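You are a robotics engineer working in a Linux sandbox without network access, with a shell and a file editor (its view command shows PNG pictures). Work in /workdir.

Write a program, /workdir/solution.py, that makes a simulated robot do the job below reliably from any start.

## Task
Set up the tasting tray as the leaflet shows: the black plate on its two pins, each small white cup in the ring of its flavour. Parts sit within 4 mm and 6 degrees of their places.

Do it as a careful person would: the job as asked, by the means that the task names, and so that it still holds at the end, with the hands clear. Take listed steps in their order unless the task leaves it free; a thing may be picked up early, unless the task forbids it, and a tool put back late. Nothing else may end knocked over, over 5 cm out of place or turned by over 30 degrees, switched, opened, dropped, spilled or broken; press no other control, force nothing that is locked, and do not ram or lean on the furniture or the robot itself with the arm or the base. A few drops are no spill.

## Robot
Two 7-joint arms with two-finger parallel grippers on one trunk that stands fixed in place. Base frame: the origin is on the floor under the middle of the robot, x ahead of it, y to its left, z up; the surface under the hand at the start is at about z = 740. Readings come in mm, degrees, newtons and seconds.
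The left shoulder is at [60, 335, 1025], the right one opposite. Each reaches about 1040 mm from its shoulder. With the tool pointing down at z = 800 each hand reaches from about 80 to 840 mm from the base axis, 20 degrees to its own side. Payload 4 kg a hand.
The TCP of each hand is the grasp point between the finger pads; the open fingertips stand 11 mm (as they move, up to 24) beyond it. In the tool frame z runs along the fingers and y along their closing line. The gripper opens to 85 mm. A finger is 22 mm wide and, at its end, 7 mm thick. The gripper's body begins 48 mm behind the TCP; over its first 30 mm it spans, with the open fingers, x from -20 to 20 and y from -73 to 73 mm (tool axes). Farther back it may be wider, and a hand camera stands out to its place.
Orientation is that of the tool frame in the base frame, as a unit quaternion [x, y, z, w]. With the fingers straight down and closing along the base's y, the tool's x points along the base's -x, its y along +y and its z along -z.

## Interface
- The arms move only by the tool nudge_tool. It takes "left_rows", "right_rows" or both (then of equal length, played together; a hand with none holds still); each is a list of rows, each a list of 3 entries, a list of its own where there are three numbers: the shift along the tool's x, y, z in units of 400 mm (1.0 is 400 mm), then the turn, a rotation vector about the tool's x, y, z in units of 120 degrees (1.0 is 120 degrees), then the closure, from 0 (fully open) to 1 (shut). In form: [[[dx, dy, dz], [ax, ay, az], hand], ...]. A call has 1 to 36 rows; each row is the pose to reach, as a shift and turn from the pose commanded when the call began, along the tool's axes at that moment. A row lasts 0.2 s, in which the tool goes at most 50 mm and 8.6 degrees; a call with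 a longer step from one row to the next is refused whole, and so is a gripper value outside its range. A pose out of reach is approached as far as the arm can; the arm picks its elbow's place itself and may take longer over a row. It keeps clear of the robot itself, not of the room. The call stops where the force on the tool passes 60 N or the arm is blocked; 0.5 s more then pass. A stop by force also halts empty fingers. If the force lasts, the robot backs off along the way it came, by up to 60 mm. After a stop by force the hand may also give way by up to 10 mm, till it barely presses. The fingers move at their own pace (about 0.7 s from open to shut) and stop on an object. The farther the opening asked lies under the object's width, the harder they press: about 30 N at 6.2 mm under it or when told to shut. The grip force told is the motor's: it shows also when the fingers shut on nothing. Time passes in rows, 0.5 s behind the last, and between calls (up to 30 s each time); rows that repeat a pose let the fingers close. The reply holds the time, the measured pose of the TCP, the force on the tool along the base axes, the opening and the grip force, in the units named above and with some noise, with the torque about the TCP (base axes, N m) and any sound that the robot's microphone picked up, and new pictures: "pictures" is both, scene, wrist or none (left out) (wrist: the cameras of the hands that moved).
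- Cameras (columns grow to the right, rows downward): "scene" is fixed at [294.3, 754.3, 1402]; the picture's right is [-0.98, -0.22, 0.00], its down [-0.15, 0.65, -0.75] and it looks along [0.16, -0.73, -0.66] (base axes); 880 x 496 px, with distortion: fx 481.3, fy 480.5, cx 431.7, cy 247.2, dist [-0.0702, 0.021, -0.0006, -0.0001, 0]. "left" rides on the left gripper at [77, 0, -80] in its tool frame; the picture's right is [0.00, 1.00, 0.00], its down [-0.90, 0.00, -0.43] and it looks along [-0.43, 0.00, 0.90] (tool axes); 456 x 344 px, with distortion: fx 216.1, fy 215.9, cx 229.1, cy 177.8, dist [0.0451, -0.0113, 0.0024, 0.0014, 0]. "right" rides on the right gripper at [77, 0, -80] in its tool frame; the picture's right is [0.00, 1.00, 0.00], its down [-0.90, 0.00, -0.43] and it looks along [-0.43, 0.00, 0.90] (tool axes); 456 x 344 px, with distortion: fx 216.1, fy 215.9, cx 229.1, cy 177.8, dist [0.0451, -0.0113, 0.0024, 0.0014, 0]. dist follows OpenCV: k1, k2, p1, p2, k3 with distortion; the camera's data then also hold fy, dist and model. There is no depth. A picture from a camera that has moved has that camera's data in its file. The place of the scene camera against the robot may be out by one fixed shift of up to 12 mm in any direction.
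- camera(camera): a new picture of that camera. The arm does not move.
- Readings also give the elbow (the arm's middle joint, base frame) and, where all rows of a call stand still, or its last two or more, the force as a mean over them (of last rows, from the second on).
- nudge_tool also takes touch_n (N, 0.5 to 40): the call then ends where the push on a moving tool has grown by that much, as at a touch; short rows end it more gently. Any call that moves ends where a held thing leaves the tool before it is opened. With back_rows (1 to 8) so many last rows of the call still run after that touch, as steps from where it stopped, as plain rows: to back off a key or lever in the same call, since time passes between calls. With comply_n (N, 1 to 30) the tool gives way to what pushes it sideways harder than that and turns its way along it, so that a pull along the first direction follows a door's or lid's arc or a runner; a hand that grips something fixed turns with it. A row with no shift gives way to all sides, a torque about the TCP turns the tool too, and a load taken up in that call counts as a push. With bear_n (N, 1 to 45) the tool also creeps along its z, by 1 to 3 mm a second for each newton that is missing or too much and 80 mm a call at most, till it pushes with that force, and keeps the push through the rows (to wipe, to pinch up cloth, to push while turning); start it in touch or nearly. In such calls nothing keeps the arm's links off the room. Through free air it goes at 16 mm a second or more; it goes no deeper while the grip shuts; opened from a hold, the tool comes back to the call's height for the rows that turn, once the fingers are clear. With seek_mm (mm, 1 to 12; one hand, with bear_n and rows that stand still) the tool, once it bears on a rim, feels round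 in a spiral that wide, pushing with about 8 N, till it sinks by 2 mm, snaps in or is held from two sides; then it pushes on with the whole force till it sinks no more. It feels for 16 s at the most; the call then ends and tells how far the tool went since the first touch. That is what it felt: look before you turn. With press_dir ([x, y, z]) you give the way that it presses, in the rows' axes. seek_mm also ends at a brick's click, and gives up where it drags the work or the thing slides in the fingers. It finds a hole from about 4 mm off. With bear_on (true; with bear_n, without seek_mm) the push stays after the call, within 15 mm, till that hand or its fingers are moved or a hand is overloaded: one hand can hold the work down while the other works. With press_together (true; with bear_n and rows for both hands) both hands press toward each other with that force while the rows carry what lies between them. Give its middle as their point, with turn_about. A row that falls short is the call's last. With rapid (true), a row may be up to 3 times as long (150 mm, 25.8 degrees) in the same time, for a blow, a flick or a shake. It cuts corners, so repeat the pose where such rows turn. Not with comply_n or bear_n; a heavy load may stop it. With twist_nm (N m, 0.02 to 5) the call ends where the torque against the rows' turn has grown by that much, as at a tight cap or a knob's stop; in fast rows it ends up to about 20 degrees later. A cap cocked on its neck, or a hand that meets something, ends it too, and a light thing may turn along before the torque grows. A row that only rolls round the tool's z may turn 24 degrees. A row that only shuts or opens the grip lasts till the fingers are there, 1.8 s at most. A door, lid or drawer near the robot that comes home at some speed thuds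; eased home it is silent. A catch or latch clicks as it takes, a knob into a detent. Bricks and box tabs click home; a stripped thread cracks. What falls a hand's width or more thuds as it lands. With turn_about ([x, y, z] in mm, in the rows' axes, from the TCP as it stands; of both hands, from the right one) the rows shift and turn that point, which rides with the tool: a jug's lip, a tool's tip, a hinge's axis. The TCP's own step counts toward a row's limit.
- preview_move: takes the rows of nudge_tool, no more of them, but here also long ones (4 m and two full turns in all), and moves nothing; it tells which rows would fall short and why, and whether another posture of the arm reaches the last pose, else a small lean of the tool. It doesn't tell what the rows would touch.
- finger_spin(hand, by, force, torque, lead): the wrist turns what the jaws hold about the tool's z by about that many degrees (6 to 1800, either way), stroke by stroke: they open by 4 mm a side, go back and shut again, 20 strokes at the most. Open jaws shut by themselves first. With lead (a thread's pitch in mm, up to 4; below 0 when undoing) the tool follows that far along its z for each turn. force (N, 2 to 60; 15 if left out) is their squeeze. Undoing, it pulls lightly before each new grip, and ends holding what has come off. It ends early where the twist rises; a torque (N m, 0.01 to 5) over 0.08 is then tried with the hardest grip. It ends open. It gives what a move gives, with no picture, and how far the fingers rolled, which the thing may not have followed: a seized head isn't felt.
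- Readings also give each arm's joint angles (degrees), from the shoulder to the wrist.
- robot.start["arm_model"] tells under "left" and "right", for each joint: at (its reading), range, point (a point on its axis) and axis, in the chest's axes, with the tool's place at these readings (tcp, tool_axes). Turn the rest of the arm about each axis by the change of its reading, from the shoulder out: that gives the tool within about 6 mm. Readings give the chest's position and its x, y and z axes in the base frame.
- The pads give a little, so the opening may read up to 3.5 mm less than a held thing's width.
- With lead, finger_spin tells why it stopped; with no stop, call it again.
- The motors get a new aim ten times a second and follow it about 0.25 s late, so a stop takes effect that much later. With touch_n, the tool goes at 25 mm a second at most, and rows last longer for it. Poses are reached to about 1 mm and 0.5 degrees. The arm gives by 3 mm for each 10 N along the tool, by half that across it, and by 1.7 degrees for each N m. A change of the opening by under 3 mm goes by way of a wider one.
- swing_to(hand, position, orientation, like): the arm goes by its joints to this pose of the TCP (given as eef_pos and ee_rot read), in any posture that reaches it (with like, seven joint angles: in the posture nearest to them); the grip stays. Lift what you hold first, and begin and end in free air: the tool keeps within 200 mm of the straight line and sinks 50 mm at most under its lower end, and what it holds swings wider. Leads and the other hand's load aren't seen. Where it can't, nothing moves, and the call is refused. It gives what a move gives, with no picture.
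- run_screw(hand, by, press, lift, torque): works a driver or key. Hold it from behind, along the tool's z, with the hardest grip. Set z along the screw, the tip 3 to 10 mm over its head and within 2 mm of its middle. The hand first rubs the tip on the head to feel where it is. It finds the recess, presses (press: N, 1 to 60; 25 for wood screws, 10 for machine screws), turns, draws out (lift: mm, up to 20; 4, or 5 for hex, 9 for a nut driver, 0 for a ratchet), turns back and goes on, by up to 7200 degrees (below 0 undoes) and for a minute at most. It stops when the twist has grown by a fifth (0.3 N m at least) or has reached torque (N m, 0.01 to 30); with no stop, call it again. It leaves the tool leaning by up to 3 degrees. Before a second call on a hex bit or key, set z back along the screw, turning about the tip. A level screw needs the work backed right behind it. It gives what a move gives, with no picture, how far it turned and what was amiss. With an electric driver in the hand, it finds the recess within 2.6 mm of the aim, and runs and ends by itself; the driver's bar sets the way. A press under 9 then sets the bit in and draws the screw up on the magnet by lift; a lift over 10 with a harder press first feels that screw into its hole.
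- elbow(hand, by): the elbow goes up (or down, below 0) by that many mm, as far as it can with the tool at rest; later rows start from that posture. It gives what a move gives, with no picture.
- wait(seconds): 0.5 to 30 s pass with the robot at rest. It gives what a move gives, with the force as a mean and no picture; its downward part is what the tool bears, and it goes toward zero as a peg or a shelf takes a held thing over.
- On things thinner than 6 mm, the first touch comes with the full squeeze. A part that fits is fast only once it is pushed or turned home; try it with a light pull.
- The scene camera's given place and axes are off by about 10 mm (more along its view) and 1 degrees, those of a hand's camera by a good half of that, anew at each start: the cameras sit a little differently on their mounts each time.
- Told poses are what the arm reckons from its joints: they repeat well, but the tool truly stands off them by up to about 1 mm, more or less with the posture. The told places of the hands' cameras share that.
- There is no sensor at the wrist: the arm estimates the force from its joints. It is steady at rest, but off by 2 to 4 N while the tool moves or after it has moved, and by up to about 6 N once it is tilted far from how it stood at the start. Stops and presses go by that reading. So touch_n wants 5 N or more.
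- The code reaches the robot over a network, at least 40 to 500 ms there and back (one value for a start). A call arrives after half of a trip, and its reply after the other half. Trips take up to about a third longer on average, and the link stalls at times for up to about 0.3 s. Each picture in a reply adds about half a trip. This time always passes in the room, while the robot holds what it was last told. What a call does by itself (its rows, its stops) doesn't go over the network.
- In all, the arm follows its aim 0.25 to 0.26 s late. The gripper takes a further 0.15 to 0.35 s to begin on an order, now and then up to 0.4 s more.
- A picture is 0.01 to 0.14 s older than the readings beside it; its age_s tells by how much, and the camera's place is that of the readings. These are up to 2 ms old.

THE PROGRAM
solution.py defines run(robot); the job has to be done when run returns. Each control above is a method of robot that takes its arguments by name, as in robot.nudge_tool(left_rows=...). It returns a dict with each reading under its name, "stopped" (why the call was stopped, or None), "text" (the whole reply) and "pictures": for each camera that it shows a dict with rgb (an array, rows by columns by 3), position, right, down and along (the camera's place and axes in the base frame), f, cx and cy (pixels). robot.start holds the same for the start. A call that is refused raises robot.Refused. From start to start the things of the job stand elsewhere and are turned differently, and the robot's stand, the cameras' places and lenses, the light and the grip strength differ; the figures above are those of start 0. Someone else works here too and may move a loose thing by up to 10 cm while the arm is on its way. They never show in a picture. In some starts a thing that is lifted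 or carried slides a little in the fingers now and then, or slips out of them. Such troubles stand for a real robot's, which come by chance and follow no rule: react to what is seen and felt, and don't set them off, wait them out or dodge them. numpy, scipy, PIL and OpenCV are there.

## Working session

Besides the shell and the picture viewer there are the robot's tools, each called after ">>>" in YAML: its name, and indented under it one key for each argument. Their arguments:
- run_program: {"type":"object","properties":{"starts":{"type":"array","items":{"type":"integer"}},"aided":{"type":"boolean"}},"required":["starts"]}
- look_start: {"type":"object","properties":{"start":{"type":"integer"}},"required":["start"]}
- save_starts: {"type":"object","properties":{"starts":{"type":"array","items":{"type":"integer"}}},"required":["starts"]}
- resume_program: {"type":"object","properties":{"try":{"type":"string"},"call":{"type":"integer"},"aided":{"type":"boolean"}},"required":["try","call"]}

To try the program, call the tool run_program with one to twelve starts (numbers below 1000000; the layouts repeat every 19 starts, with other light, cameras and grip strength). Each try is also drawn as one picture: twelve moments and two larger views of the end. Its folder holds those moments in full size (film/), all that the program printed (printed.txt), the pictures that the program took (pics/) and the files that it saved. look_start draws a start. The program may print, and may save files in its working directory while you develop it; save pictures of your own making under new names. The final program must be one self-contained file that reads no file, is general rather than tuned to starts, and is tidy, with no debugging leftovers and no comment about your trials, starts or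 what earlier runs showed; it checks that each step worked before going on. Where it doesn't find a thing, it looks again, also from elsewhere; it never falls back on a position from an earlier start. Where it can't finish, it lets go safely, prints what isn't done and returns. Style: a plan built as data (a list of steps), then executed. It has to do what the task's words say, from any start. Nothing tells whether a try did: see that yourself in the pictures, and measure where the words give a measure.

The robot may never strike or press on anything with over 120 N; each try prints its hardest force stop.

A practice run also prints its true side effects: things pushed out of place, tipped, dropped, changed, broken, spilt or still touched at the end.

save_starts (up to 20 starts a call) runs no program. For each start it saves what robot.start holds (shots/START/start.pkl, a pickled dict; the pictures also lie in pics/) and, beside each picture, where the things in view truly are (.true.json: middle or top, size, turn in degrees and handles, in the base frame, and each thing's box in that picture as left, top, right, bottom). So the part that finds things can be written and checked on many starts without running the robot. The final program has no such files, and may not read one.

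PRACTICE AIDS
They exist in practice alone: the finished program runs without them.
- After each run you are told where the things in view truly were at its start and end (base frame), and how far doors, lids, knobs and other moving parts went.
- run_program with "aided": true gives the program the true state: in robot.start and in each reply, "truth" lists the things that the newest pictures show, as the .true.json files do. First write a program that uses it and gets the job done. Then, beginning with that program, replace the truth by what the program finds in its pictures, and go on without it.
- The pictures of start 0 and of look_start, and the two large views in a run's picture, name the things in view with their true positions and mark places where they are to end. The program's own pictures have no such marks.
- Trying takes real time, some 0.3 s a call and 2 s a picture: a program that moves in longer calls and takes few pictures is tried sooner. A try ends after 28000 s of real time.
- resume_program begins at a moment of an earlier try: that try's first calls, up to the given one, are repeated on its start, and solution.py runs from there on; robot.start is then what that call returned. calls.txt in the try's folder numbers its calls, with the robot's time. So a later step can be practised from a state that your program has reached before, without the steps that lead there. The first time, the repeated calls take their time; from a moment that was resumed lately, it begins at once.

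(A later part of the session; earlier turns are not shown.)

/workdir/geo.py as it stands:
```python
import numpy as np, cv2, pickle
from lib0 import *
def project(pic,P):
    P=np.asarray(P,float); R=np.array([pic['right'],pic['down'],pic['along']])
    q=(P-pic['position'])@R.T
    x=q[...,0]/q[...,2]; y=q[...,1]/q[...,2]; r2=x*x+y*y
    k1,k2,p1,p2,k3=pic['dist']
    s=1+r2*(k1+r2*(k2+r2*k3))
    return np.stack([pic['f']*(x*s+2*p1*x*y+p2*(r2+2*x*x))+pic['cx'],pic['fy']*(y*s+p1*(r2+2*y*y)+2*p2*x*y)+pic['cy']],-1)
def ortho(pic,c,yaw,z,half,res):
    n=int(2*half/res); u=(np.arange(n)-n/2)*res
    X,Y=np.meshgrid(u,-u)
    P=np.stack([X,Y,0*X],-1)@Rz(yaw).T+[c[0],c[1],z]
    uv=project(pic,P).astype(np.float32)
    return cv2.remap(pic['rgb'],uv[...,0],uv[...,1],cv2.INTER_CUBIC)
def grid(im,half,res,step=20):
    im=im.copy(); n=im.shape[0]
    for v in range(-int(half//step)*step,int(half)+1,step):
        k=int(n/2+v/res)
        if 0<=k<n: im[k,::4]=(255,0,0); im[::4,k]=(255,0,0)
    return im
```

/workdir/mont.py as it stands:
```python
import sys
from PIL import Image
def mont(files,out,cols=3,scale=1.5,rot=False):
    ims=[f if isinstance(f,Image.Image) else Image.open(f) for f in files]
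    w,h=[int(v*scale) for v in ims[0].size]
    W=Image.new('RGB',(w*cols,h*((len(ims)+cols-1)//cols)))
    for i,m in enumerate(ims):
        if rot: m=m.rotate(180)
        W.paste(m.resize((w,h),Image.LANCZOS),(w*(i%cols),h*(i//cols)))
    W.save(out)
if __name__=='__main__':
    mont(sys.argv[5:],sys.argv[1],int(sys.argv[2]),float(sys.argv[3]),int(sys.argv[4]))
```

View /workdir/pics/a.png

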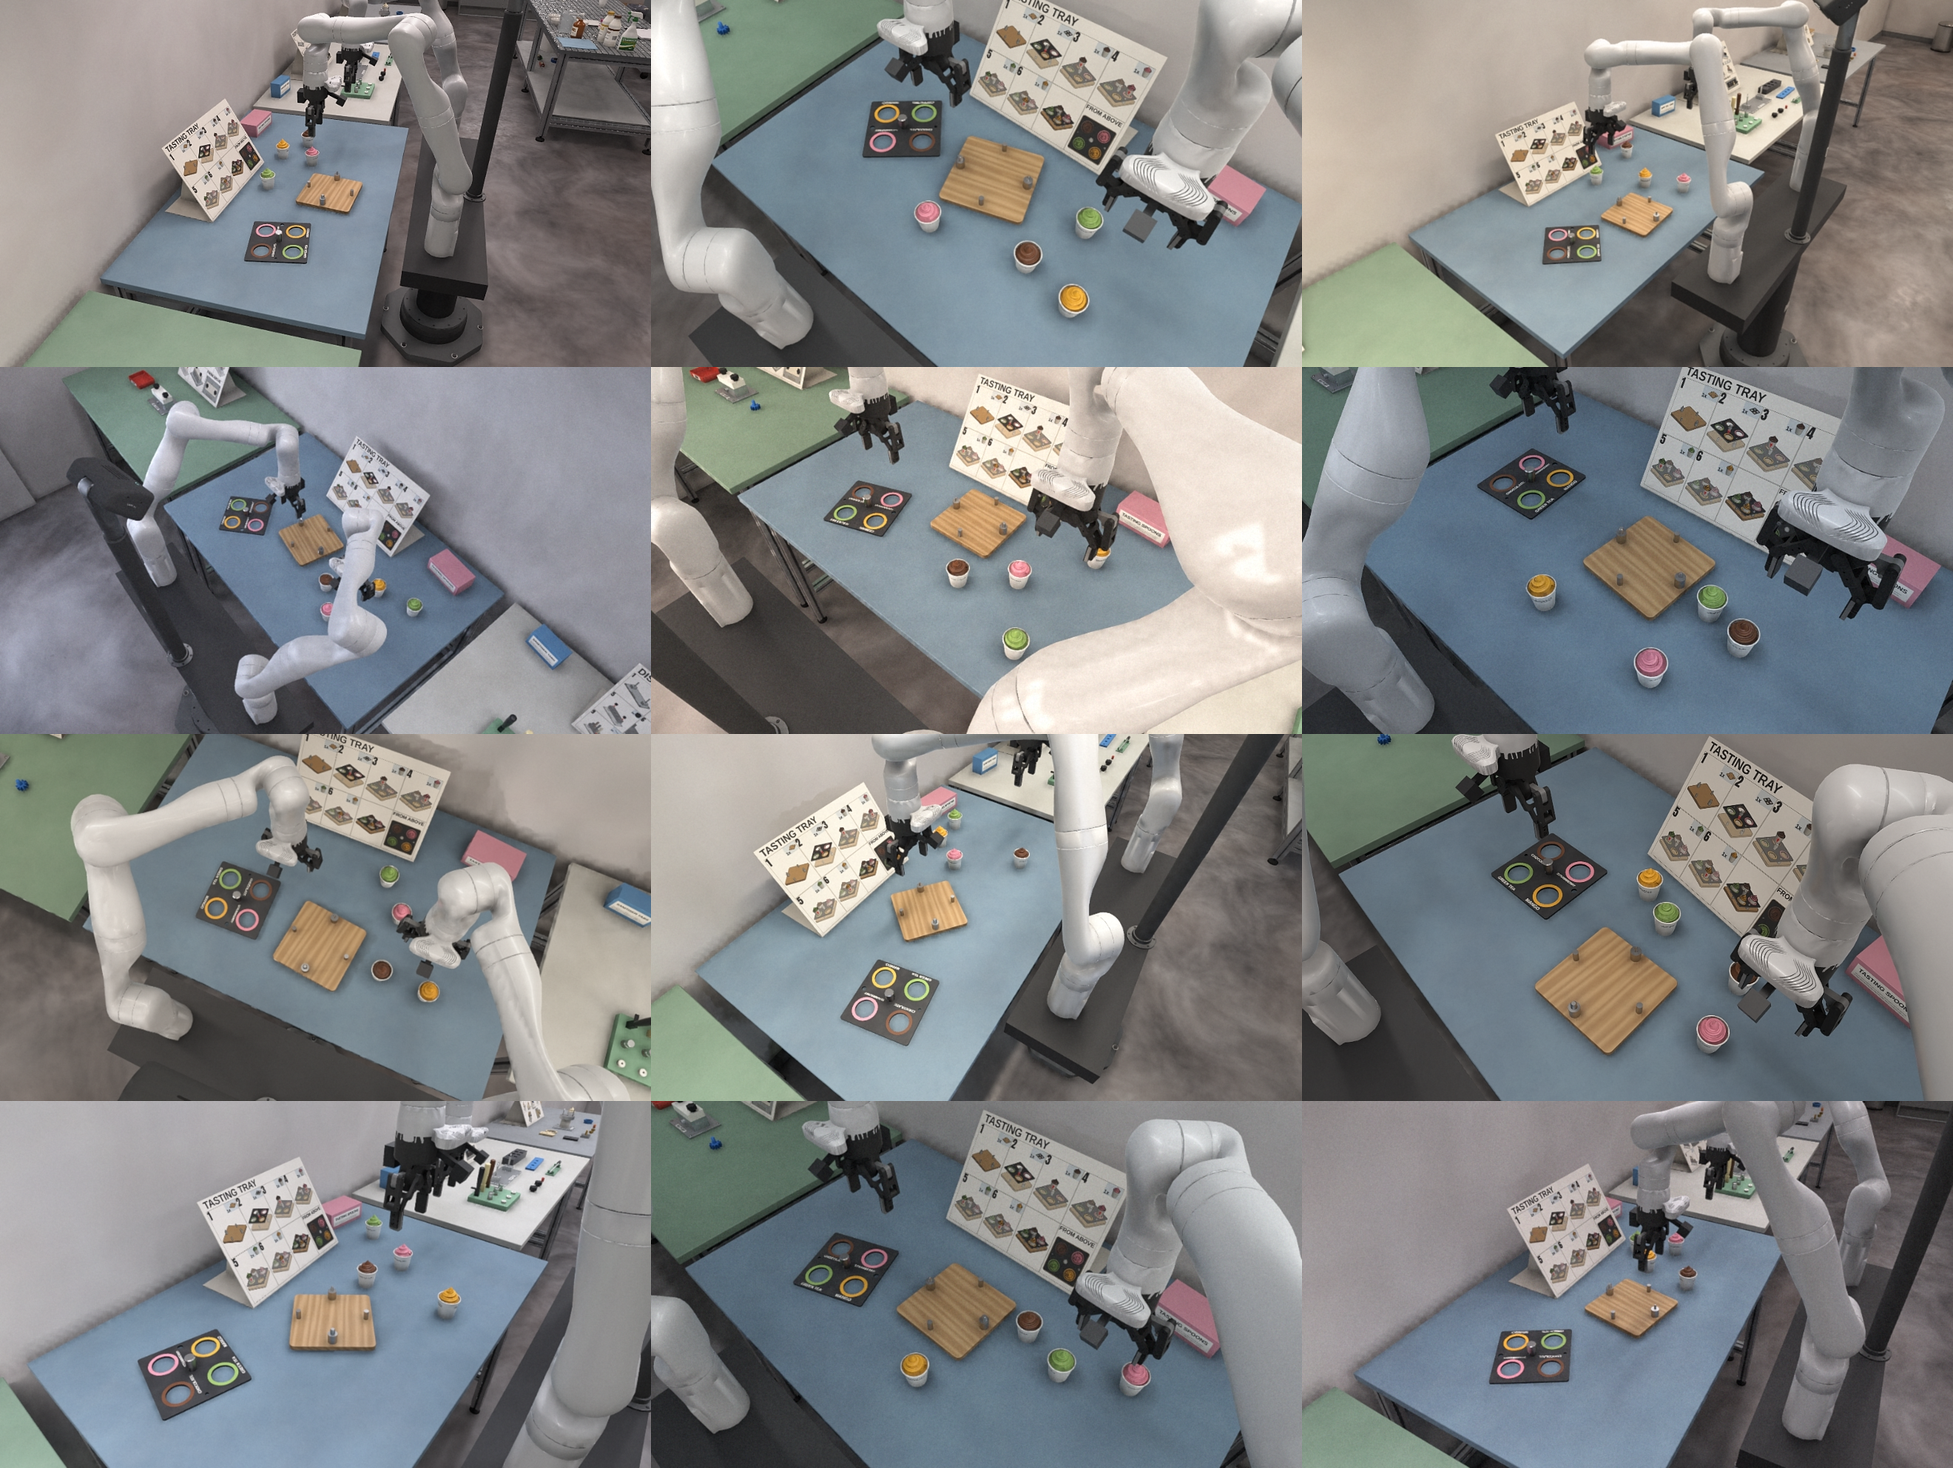

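```bash
cd /workdir; ls runs; cat runs/003*/printed.txt | cut -c1-900
```

```text
002_start0
003_start0
left [ 450  130 1000] -> [450.4, 130.3, 1000.2] None [-0.8, 25.4, -41.1, 89.5, 17.1, 71.6, 137.0] [-0.3, -2.3, -0.5] 85.3 0.1 1.4
right [ 450 -250 1050] -> [450.0, -250.6, 1050.7] None [-26.1, 19.4, -51.5, 90.0, 15.5, 77.9, 62.6] [1.1, -2.9, 0.1] 85.3 0.1 5.1
right [ 450 -250 1050] -> [449.8, -249.6, 1049.4] None [-13.7, 15.7, -33.0, 90.3, 8.6, 76.6, -19.9] [0.3, -1.7, -1.1] 85.3 0.1 8.6
right [ 450 -250 1050] -> [449.5, -250.2, 1049.8] None [-1.0, 13.6, -15.9, 90.8, 3.9, 76.1, -105.6] [0.1, -3.9, 1.1] 85.3 0.1 12.4
right [ 450 -150 1100] -> [450.2, -179.1, 1085.5] None [33.9, 33.1, -15.6, 69.7, 36.7, 110.2, -136.7] [1.1, -3.7, 2.0] 85.3 0.0 14.5
right [ 450.   357.3 1106.5] -> [450.3, -179.4, 1085.3] None [33.8, 33.2, -15.6, 69.7, 36.7, 110.2, -136.7] [1.4, -4.0, 2.5] 85.3 0.0 15.7
left [ 450  130 1000] -> [449.8, 129.8, 999.5] None [18.2, 20.8, -12.3, 90.1, 4.5, 69.7, 58.7] [-1.6, -1.3, -0.7] 85.3 0.0 20.0
right [ 450.   357.3 1106.5] -> [450.2, -179.5, 1085.3] None [33.8, 33.2, -15.6, 69.7, 36.7, 110.2, -136.7] [2.9, -4.1, 2.7] 85.3 0.0 21.1
left [ 450  130 1000] -> [449.8, 129.9, 999.5] None [18.3, 20.6, -12.3, 90.5, 4.8, 69.2, 58.4] [0.7, 0.5, 0.3] 68.3 0.1 23.2
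left [ 450  130 1000] -> [450.0, 130.2, 1000.8] None [18.1, 20.8, -12.3, 89.9, 4.5, 70.0, 58.8] [-0.8, 0.3, 1.2] 68.3 0.0 24.5
right [ 450.   357.3 1106.5] -> [450.2, -179.5, 1085.3] None [33.8, 33.2, -15.6, 69.7, 36.7, 110.2, -136.7] [2.3, -4.3, 2.8] 85.3 0.0 25.9
left [ 450  130 1000] -> [450.8, 129.4, 999.9] None [18.4, 20.8, -12.3, 90.2, 4.8, 69.4, 58.4] [-0.7, 0.6, -0.4] 57.1 0.0 27.4
left [ 450  130 1000] -> [449.8, 130.1, 999.9] None [18.3, 20.6, -12.3, 90.5, 4.8, 69.3, 58.4] [0.1, 0.2, 0.1] 57.1 0.0 28.8
right [ 450.   357.3 1106.5] -> [450.2, -179.5, 1085.3] None [33.8, 33.2, -15.6, 69.7, 36.7, 110.2, -136.7] [2.6, -4.2, 2.0] 85.3 0.0 30.2
left [ 450  130 1000] -> [450.0, 130.1, 999.9] None [18.1, 20.8, -12.3, 90.0, 4.5, 69.8, 58.7] [1.1, -0.7, -0.5] 24.5 0.0 31.7
left [ 450  130 1000] -> [449.9, 130.1, 999.9] None [18.1, 20.8, -12.3, 90.1, 4.5, 69.8, 58.7] [1.5, -0.1, -0.3] 24.5 0.1 33.1
right [ 450.   357.3 1106.5] -> [450.2, -179.5, 1085.3] None [33.8, 33.2, -15.6, 69.7, 36.7, 110.2, -136.7] [2.5, -3.2, 1.9] 85.3 0.2 34.4
left [ 450  130 1000] -> [449.8, 130.1, 999.9] None [18.3, 20.6, -12.3, 90.5, 4.8, 69.3, 58.4] [0.4, 0.5, 0.0] 0.0 22.5 36.0
left [ 450  130 1000] -> [449.8, 130.0, 999.9] None [18.3, 20.6, -12.3, 90.5, 4.8, 69.3, 58.4] [0.3, 0.5, -0.2] 0.0 22.0 37.3
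right [ 450.   357.3 1106.5] -> [450.2, -179.5, 1085.3] None [33.8, 33.2, -15.6, 69.7, 36.7, 110.2, -136.7] [1.7, -2.8, 2.0] 85.3 0.0 38.6
{'stopped': None, 'text': 'left hand would fall short: row 2, 3 (row 2: joint 4 at its end (1 is at the shoulder); short by 560.0 mm and 0.0 degrees; another posture of the arm reaches the last pose)', 'left hand would fall short': 'row 2, 3 (row 2: joint 4 at its end (1 is at the shoulder); short by 560.0 mm and 0.0 degrees; another posture of the arm reaches the last pose)', 'truth': [{'name': 'wooden tasting board', 'centre': [419.0, 30.0, 767.0], 'size': [200.0, 200.0, 54.0], 'yaw': -14.0, 'tilt': 0, 'foot_top_z': [740.0, 794.0]}, {'name': 'black ring plate', 'centre': [525.0, 356.0, 761.0], 'size': [194.0, 194.0, 42.0], 'yaw': 97.0, 'tilt': 0, 'foot_top_z': [740.0, 782.0]}, {'name': 'small white chocolate cup', 'centre': [524.0, -156.0, 779.0], 'size': [57.0, 57.0, 79.0], 'yaw': -102.0, 'tilt': 0, 'foot_top_z': [740.0, 819.0]}, {'name': 'small white strawberry cup', 'centre': [355.0
{'stopped': None, 'text': 'taken', 'taken': '', 'truth': [{'name': 'wooden tasting board', 'centre': [419.0, 30.0, 767.0], 'size': [200.0, 200.0, 54.0], 'yaw': -14.0, 'tilt': 0, 'foot_top_z': [740.0, 794.0]}, {'name': 'black ring plate', 'centre': [525.0, 356.0, 761.0], 'size': [194.0, 194.0, 42.0], 'yaw': 97.0, 'tilt': 0, 'foot_top_z': [740.0, 782.0]}, {'name': 'small white chocolate cup', 'centre': [524.0, -156.0, 779.0], 'size': [57.0, 57.0, 79.0], 'yaw': -102.0, 'tilt': 0, 'foot_top_z': [740.0, 819.0]}, {'name': 'small white strawberry cup', 'centre': [355.0, -205.0, 780.0], 'size': [57.0, 57.0, 81.0], 'yaw': 114.0, 'tilt': 0, 'foot_top_z': [740.0, 821.0]}, {'name': 'small white green tea cup', 'centre': [631.0, -157.0, 781.0], 'size': [57.0, 57.0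, 82.0], 'yaw': 115.0, 'tilt': 0, 'foot_top_z': [740.0, 822.0]}, {'name': 'small white mango cup', 'centre': [658.0, 27.0, 782.0], 'size': 
{'stopped': None, 'text': 'time: 41.3\nleft_eef_pos: [449.9, 130.1, 999.9]\nleft_ee_rot: [-0.707, 0.707, -0.001, 0.002]\nleft_wrist_force: [1.0, 0.4, -0.1]\nleft_mean force: [0.82, 0.31, -0.17]\nleft_ft_torque: [-0.05, 0.32, 0.21]\nleft_opening: 0.0\nleft_grasp_force: 21.6\nleft_joint angles: [18.3, 20.6, -12.3, 90.5, 4.8, 69.3, 58.4]\nleft_elbow: [201.0, 288.9, 1419.1]\nright_eef_pos: [450.2, -179.5, 1085.3]\nright_ee_rot: [-0.659, 0.66, -0.254, -0.256]\nright_wrist_force: [1.5, -3.4, 1.9]\nright_mean force: [1.49, -3.25, 1.67]\nright_ft_torque: [0.34, 0.15, -0.23]\nright_opening: 85.3\nright_grasp_force: 0.2\nright_joint angles: [33.8, 33.2, -15.6, 69.7, 36.7, 110.2, -136.7]\nright_elbow: [252.9, -207.1, 1378.1]\nchest position: [0.2, 0.1, 1024.8]\nchest axes: [[1.0, 0.0, 0.0], [0.0, 1.0, 0.0], [0.0, 0.0, 1.0]]', 'time': 41.3, 'left_eef_pos': [449.9, 130.1, 999.9], 'left_ee_rot': [-0.7
```

```bash
cd /workdir; P=runs/003_start0/pics; ls $P | grep png | tr '\n' ' '; python3 -c "
import pickle
print(pickle.load(open('runs/003_start0/shot00.pkl','rb'))['text'])"; python3 mont.py pics/a.png 3 1.3 1 $(ls $P/*right.png | sed -n '2p;3p;5p') $(ls $P/*left.png | sed -n '3p;4p;5p')
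```

```text
000_left.png 000_right.png 000_scene.png 008_right.png 011_right.png 013_left.png 014_right.png 017_left.png 018_right.png 021_left.png 022_right.png 024_left.png 026_right.png 028_left.png time: 15.7
left_eef_pos: [450.4, 130.2, 1000.5]
left_ee_rot: [0.0, 1.0, -0.001, 0.0]
left_wrist_force: [-0.3, -0.4, 0.7]
left_ft_torque: [0.15, -0.13, 0.22]
left_opening: 85.3
left_grasp_force: 0.0
left_joint angles: [-0.8, 25.3, -41.1, 89.5, 17.1, 71.6, 137.0]
left_elbow: [235.8, 340.1, 1406.9]
right_eef_pos: [450.3, -179.4, 1085.3]
right_ee_rot: [-0.659, 0.66, -0.254, -0.256]
right_wrist_force: [1.4, -4.0, 2.5]
right_ft_torque: [0.36, 0.1, -0.23]
right_opening: 85.3
right_grasp_force: 0.0
right_joint angles: [33.8, 33.2, -15.6, 69.7, 36.7, 110.2, -136.7]
right_elbow: [252.9, -207.1, 1378.1]
right hand out of reach, approached as far as the arm can: row 1 (row 1: the arm would meet the other arm; short by 34.0 mm and 4.0 degrees)
right joints allow a turn about the tool's z of: [10.0, -320.0]
chest position: [0.2, 0.1, 1024.8]
chest axes: [[1.0, 0.0, 0.0], [0.0, 1.0, 0.0], [0.0, 0.0, 1.0]]
```

View /workdir/pics/a.png

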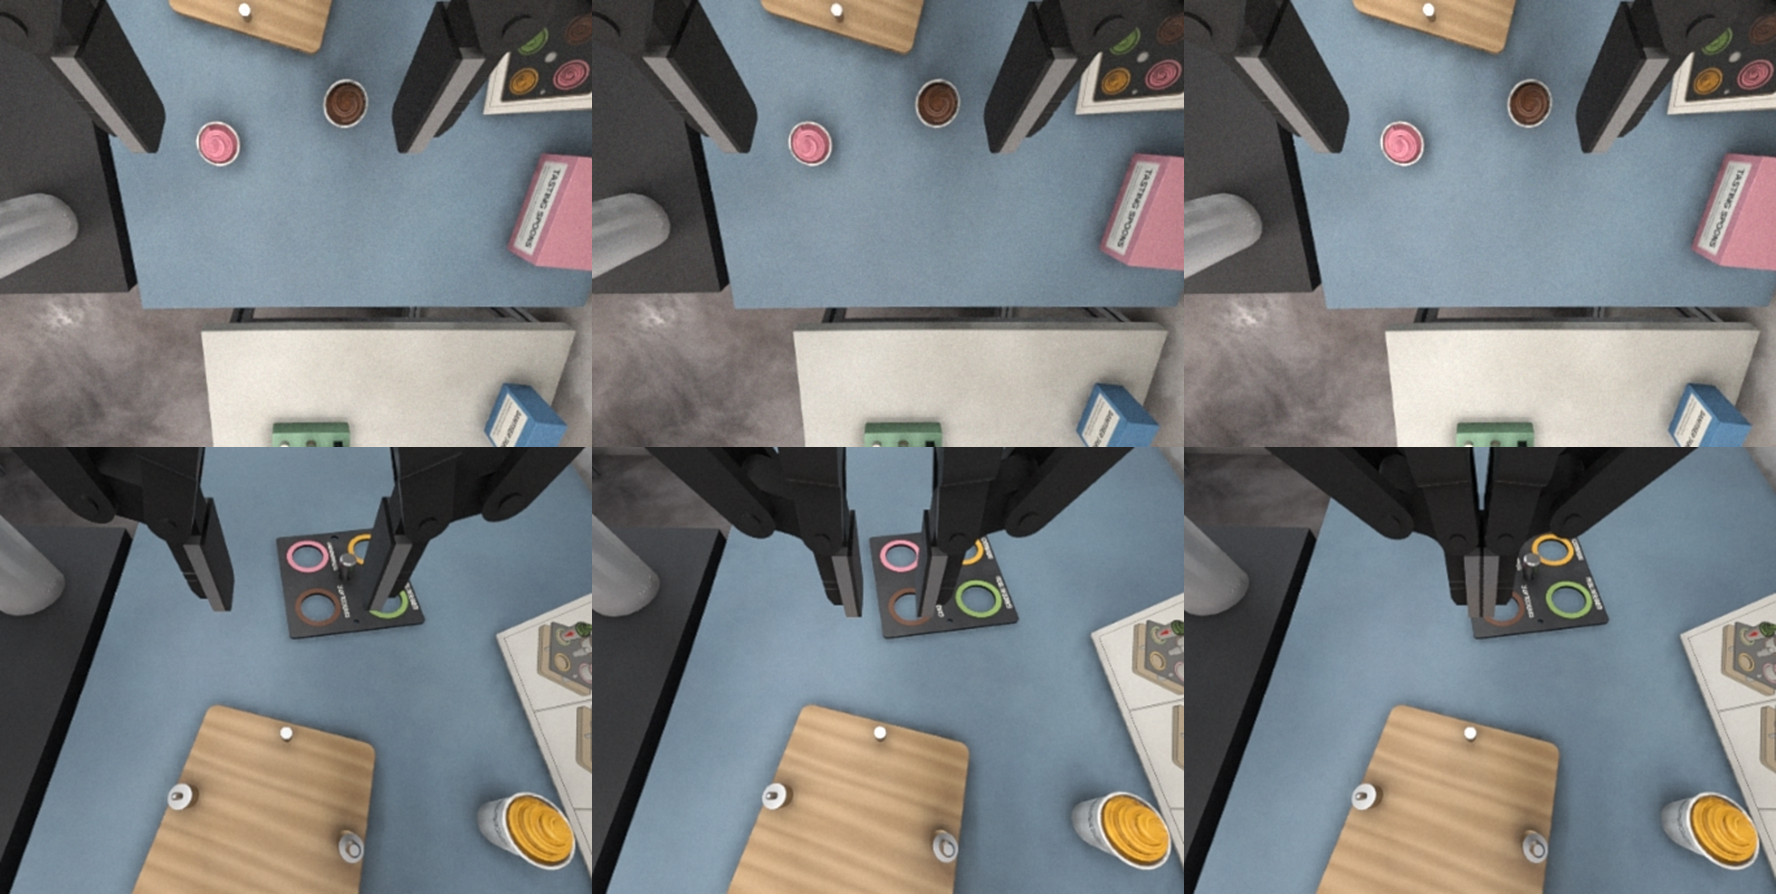

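```bash
cd /workdir; cat > t.py <<'E'
from geo import *
from PIL import Image
from mont import mont
ims=[]
for s,h in((2,'left'),(4,'right'),(0,'left')):
    st=pickle.load(open(f'shots/{s}/start.pkl','rb'))
    pic=st['pictures']['scene']; p=np.array(st[h+'_eef_pos']); R=Rot.from_quat(st[h+'_ee_rot']).as_matrix()
    c=project(pic,p+R@[0,0,-80]); k=3
    M=np.array([[k,0,330-k*c[0]],[0,k,400-k*c[1]]])
    im=cv2.warpAffine(pic['rgb'],M,(660,800),flags=cv2.INTER_CUBIC)
    for x in range(-100,101,50):
        for z in range(-200,1,50):
            u=M@np.append(project(pic,p+R@[x,0,z]),1); cv2.circle(im,(int(u[0]),int(u[1])),3,(255,0,0) if x or z else (0,255,0),-1)
    ims.append(Image.fromarray(im))
mont(ims,'pics/a.png',3,.8)
E
python3 t.py; ls runs/003_start0/film
```

```text
00_0s.png
01_5s.png
02_5s.png
03_12s.png
04_20s.png
05_20s.png
06_26s.png
07_26s.png
08_32s.png
09_37s.png
10_37s.png
11_42s.png
```

View /workdir/pics/a.png

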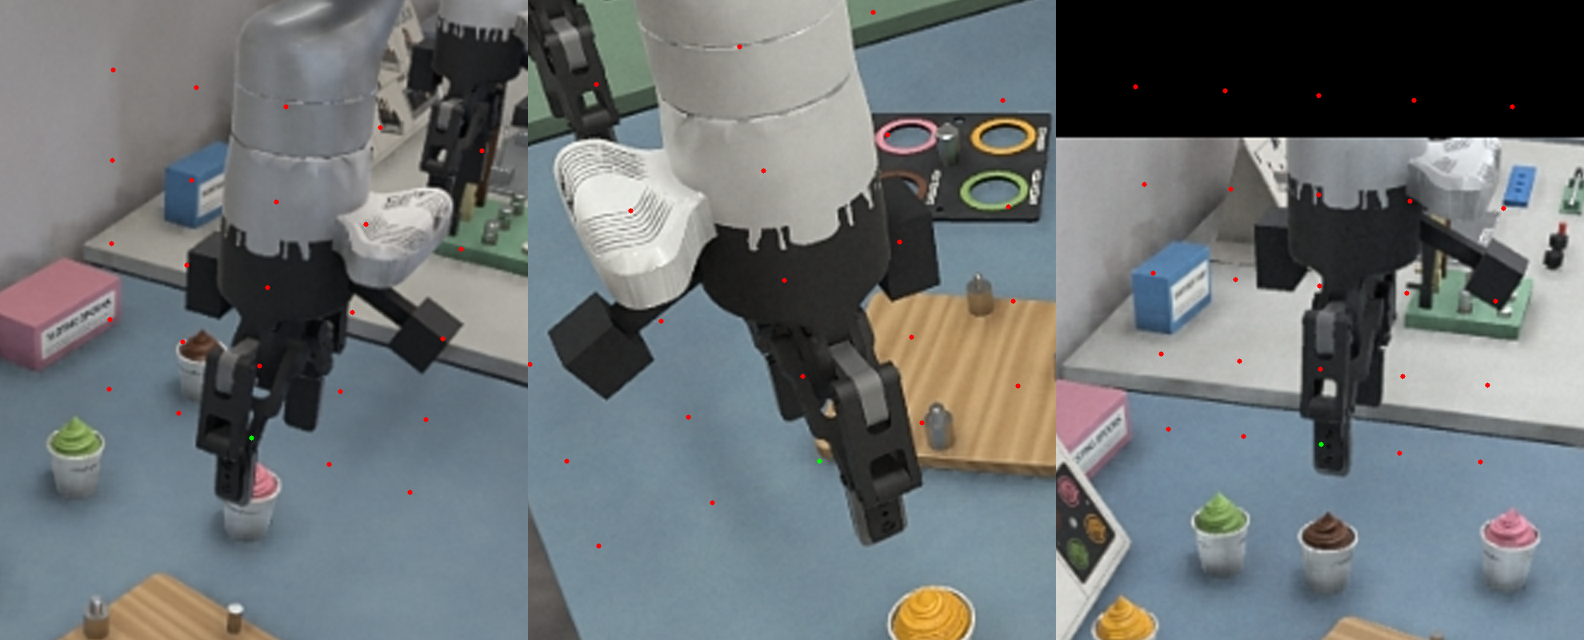

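```bash
cd /workdir; cat > lib1.py <<'E'
import numpy as np, pickle
from scipy.spatial.transform import Rotation as Rot
DOWN=np.diag([-1.,1,-1])
def Rz(a): return Rot.from_euler('z',a,degrees=True).as_matrix()
def Ry(a): return Rot.from_euler('y',a,degrees=True).as_matrix()
def ori(yaw,lean=0): return Rz(yaw)@Ry(-lean)@DOWN
def wrap(a): return (a+180)%360-180
CAM=np.array([77.,0,-80])
SH={'left':np.array([60,335,1025.]),'right':np.array([60,-335,1025.])}
SG={'left':1,'right':-1}
def radial(h,p): return np.degrees(np.arctan2(p[1]-SH[h][1],p[0]-SH[h][0]))
def stretch(h,p,yaw,lean): return np.linalg.norm(p-309.5*ori(yaw,lean)[:,2]-SH[h])
class Bot:
    def __init__(s,robot):
        s.r=robot; s.last=robot.start; s.g={'left':0,'right':0}; s.log=[]; s.truth={}; s.upd(robot.start)
    def upd(s,r):
        for t in r.get('truth',[]):
            o=s.truth.get(t['name'])
            if o and np.linalg.norm(np.array(o['centre'])-t['centre'])>3: print('   MOVED',t['name'],o['centre'],t['centre'],o['yaw'],t['yaw'],t['tilt'])
            s.truth[t['name']]=t
    def T(s,k): return [t for n,t in s.truth.items() if k in n][0]
    def pose(s,h): return np.array(s.last[h+'_eef_pos']),Rot.from_quat(s.last[h+'_ee_rot']).as_matrix()
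    def angles(s,h):
        p,R=s.pose(h); yaw=np.degrees(np.arctan2(-R[0,1],R[1,1])); z=Rz(-yaw)@R[:,2]
        g=radial(h,p)+180-SG[h]*s.last[h+'_joint angles'][6]
        return g+wrap(yaw-g),np.degrees(np.arctan2(z[0],-z[2]))
    def move(s,h,p,yaw,lean,g=None,tag=None,step=40,**kw):
        p=np.array(p,float)
        if g is not None: s.g[h]=g
        p0,R0=s.pose(h); y0,l0=s.angles(h)
        n=int(max(1,np.ceil(np.linalg.norm(p-p0)/step),np.ceil(np.hypot(yaw-y0,lean-l0)/7.5)))
        way=[(p0+(p-p0)*k/n,ori(y0+(yaw-y0)*k/n,l0+(lean-l0)*k/n)) for k in list(range(1,n+1))+[n]]
        for i in range(0,len(way),22):
            p0,R0=s.pose(h)
            rows=[[list(R0.T@(q-p0)/400),list(Rot.from_matrix(R0.T@R).as_rotvec(degrees=True)/120),s.g[h]] for q,R in way[i:i+22]]
            s.last=s.r.nudge_tool(**{h+'_rows':rows},**kw); s.upd(s.last)
            ex=[l for l in s.last['text'].split('\n') if 'reach' in l or 'sound' in l or 'heard' in l]
            if ex or s.last['stopped']: break
        print(tag,h,np.round(p,1),round(yaw),round(lean),'err',np.round(s.pose(h)[0]-p,1),s.last['stopped'],ex,s.last[h+'_joint angles'],s.last[h+'_wrist_force'],s.last[h+'_opening'],s.last[h+'_grasp_force'],s.last['time'])
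        if tag: s.snap(h,tag)
        return s.last
    def snap(s,h,tag):
        r=s.r.camera(camera=h); s.upd(r)
        s.log.append(dict(tag=tag,hand=h,pic=r['pictures'][h],read={k:v for k,v in s.last.items() if k!='pictures'},truth=dict(s.truth)))
    def grip(s,h,op,tag=None):
        s.g[h]=float(np.clip(1-op/85.3,0,1))
        s.last=s.r.nudge_tool(**{h+'_rows':[[[0,0,0],[0,0,0],s.g[h]]]*2}); s.upd(s.last)
        print('grip',op,s.last['stopped'],s.last[h+'_wrist_force'],s.last[h+'_opening'],s.last[h+'_grasp_force'],s.last['time'])
        if tag: s.snap(h,tag)
    def look(s,h,target,dist,rho,lean,tag):
        target=np.array(target,float); yaw=radial(h,target)+rho
        R=ori(yaw,lean); al=R@np.array([-np.sin(.23),0,np.cos(.23)])
        p=target-dist*al-R@CAM
        while stretch(h,p,yaw,lean)>715: p-=Rz(radial(h,p))[:,0]*5
        return s.move(h,p,yaw,lean,tag=tag)
E
cat lib1.py > solution.py; cat >> solution.py <<'E'
PARK={'left':[470,500,1080],'right':[470,-450,1080]}
def run(robot):
    b=Bot(robot)
    try: go(b,robot)
    finally: pickle.dump(b.log,open('log.pkl','wb'))
def go(b,robot):
    for h in SH:
        try:
            b.last=robot.swing_to(hand=h,position=PARK[h],orientation=list(Rot.from_matrix(ori(180,-12)).as_quat()),like=[0,20,0,85,0,65,0])
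            print(h,b.last[h+'_joint angles'],b.last[h+'_eef_pos'],b.last['time'])
        except robot.Refused as e: print('refused',e)
    for h,y in(('right',-170),('left',350)):
        for x in (420,640): b.move(h,[x,y,1080],180,-12,tag='over')
        if h=='right': b.move(h,PARK[h],180,-12)
    h='left'
    for rho,lean in((180,-25),(270,0),(345,-10),(90,-15),(15,5)):
        b.look(h,b.T('board')['centre'][:2]+[760],235,rho,lean,'board')
    for rho,lean in((15,5),(90,-15),(270,0),(180,-25)):
        b.look(h,b.T('plate')['centre'][:2]+[746],235,rho,lean,'plate')
    t=b.T('plate'); p=np.array(t['centre'][:2]+[774.]); r=radial(h,p)+180
    yaw=r+(t['yaw']+90-r+90)%180-90; lean=0
    while stretch(h,p+[0,0,100],yaw,lean)>720 and lean>-25: lean-=5
    b.move(h,p+[0,0,70],yaw,lean,g=.35,tag='platehover')
    p[:2]=b.T('plate')['centre'][:2]; b.move(h,p+[0,0,70],yaw,lean)
    b.move(h,p,yaw,lean,tag='platedown',step=20)
    b.grip(h,0)
    b.move(h,p+[0,0,100],yaw,lean,tag='plateheld',step=20)
    t2=b.T('board'); q=np.array(t2['centre'][:2]+[874.]); r=radial(h,q)+180
    y2=r+wrap(yaw+t2['yaw']-b.T('plate')['yaw']-r)
    b.move(h,q+Rz(y2)[:,0]*25,y2,lean,tag='plateover',step=30)
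    b.move(h,q+[0,0,-35],y2,lean,tag='plateover2',step=20)
    b.move(h,q+[0,0,-66],y2,lean,tag='plateon',step=4,touch_n=7)
    print(b.T('plate'),b.T('board'))
    b.grip(h,55)
    b.move(h,q+[0,0,30],y2,lean,tag='tray')
    print(b.T('plate'),b.T('board'))
    b.move(h,PARK[h],180,-12,g=0)
    h='right'
    for rho,lean in((180,-25),(270,-10),(90,-10)):
        b.look(h,b.T('board')['centre'][:2]+[784],235,rho,lean,'tray')
    for k,(u,v) in(('choc',(-50,50)),('straw',(50,50)),('green',(-50,-50)),('mango',(50,-50))):
        p=np.array(b.T(k)['centre'][:2]+[790.]); t=b.T('plate'); q=np.array(t['centre'][:2]+[808.])+Rz(t['yaw'])@[u,v,0]
        h2=min(SH,key=lambda h:max(np.linalg.norm(p-SH[h]),np.linalg.norm(q-SH[h])))
        if h2!=h: b.move(h,PARK[h],180,-12); h=h2
        lean=-15
        while max(stretch(h,w+[0,0,110],radial(h,w)+180,lean) for w in(p,q))>715 and lean>-40: lean-=5
        yaw=radial(h,p)+180; y2=radial(h,q)+180
        b.move(h,p+[0,0,110],yaw,lean,g=0,tag='cuphover')
        p[:2]=b.T(k)['centre'][:2]; b.move(h,p+[0,0,70],yaw,lean,g=.1)
        b.move(h,p,yaw,lean,tag='cupdown',step=20)
        b.grip(h,53)
        b.move(h,p+[0,0,120],yaw,lean,tag='cupheld',step=25)
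        b.move(h,q+[0,0,102],y2,lean,step=30)
        b.move(h,q+[0,0,40],y2,lean,tag='cupover',step=25)
        b.move(h,q+[0,0,-6],y2,lean,tag='cupin',step=5,touch_n=6)
        print(b.T(k),q)
        b.grip(h,70)
        b.move(h,q+[0,0,102],y2,lean,step=30)
    b.look(h,b.T('board')['centre'][:2]+[784],260,180,-20,'end')
E
```

```text
(no output)
```

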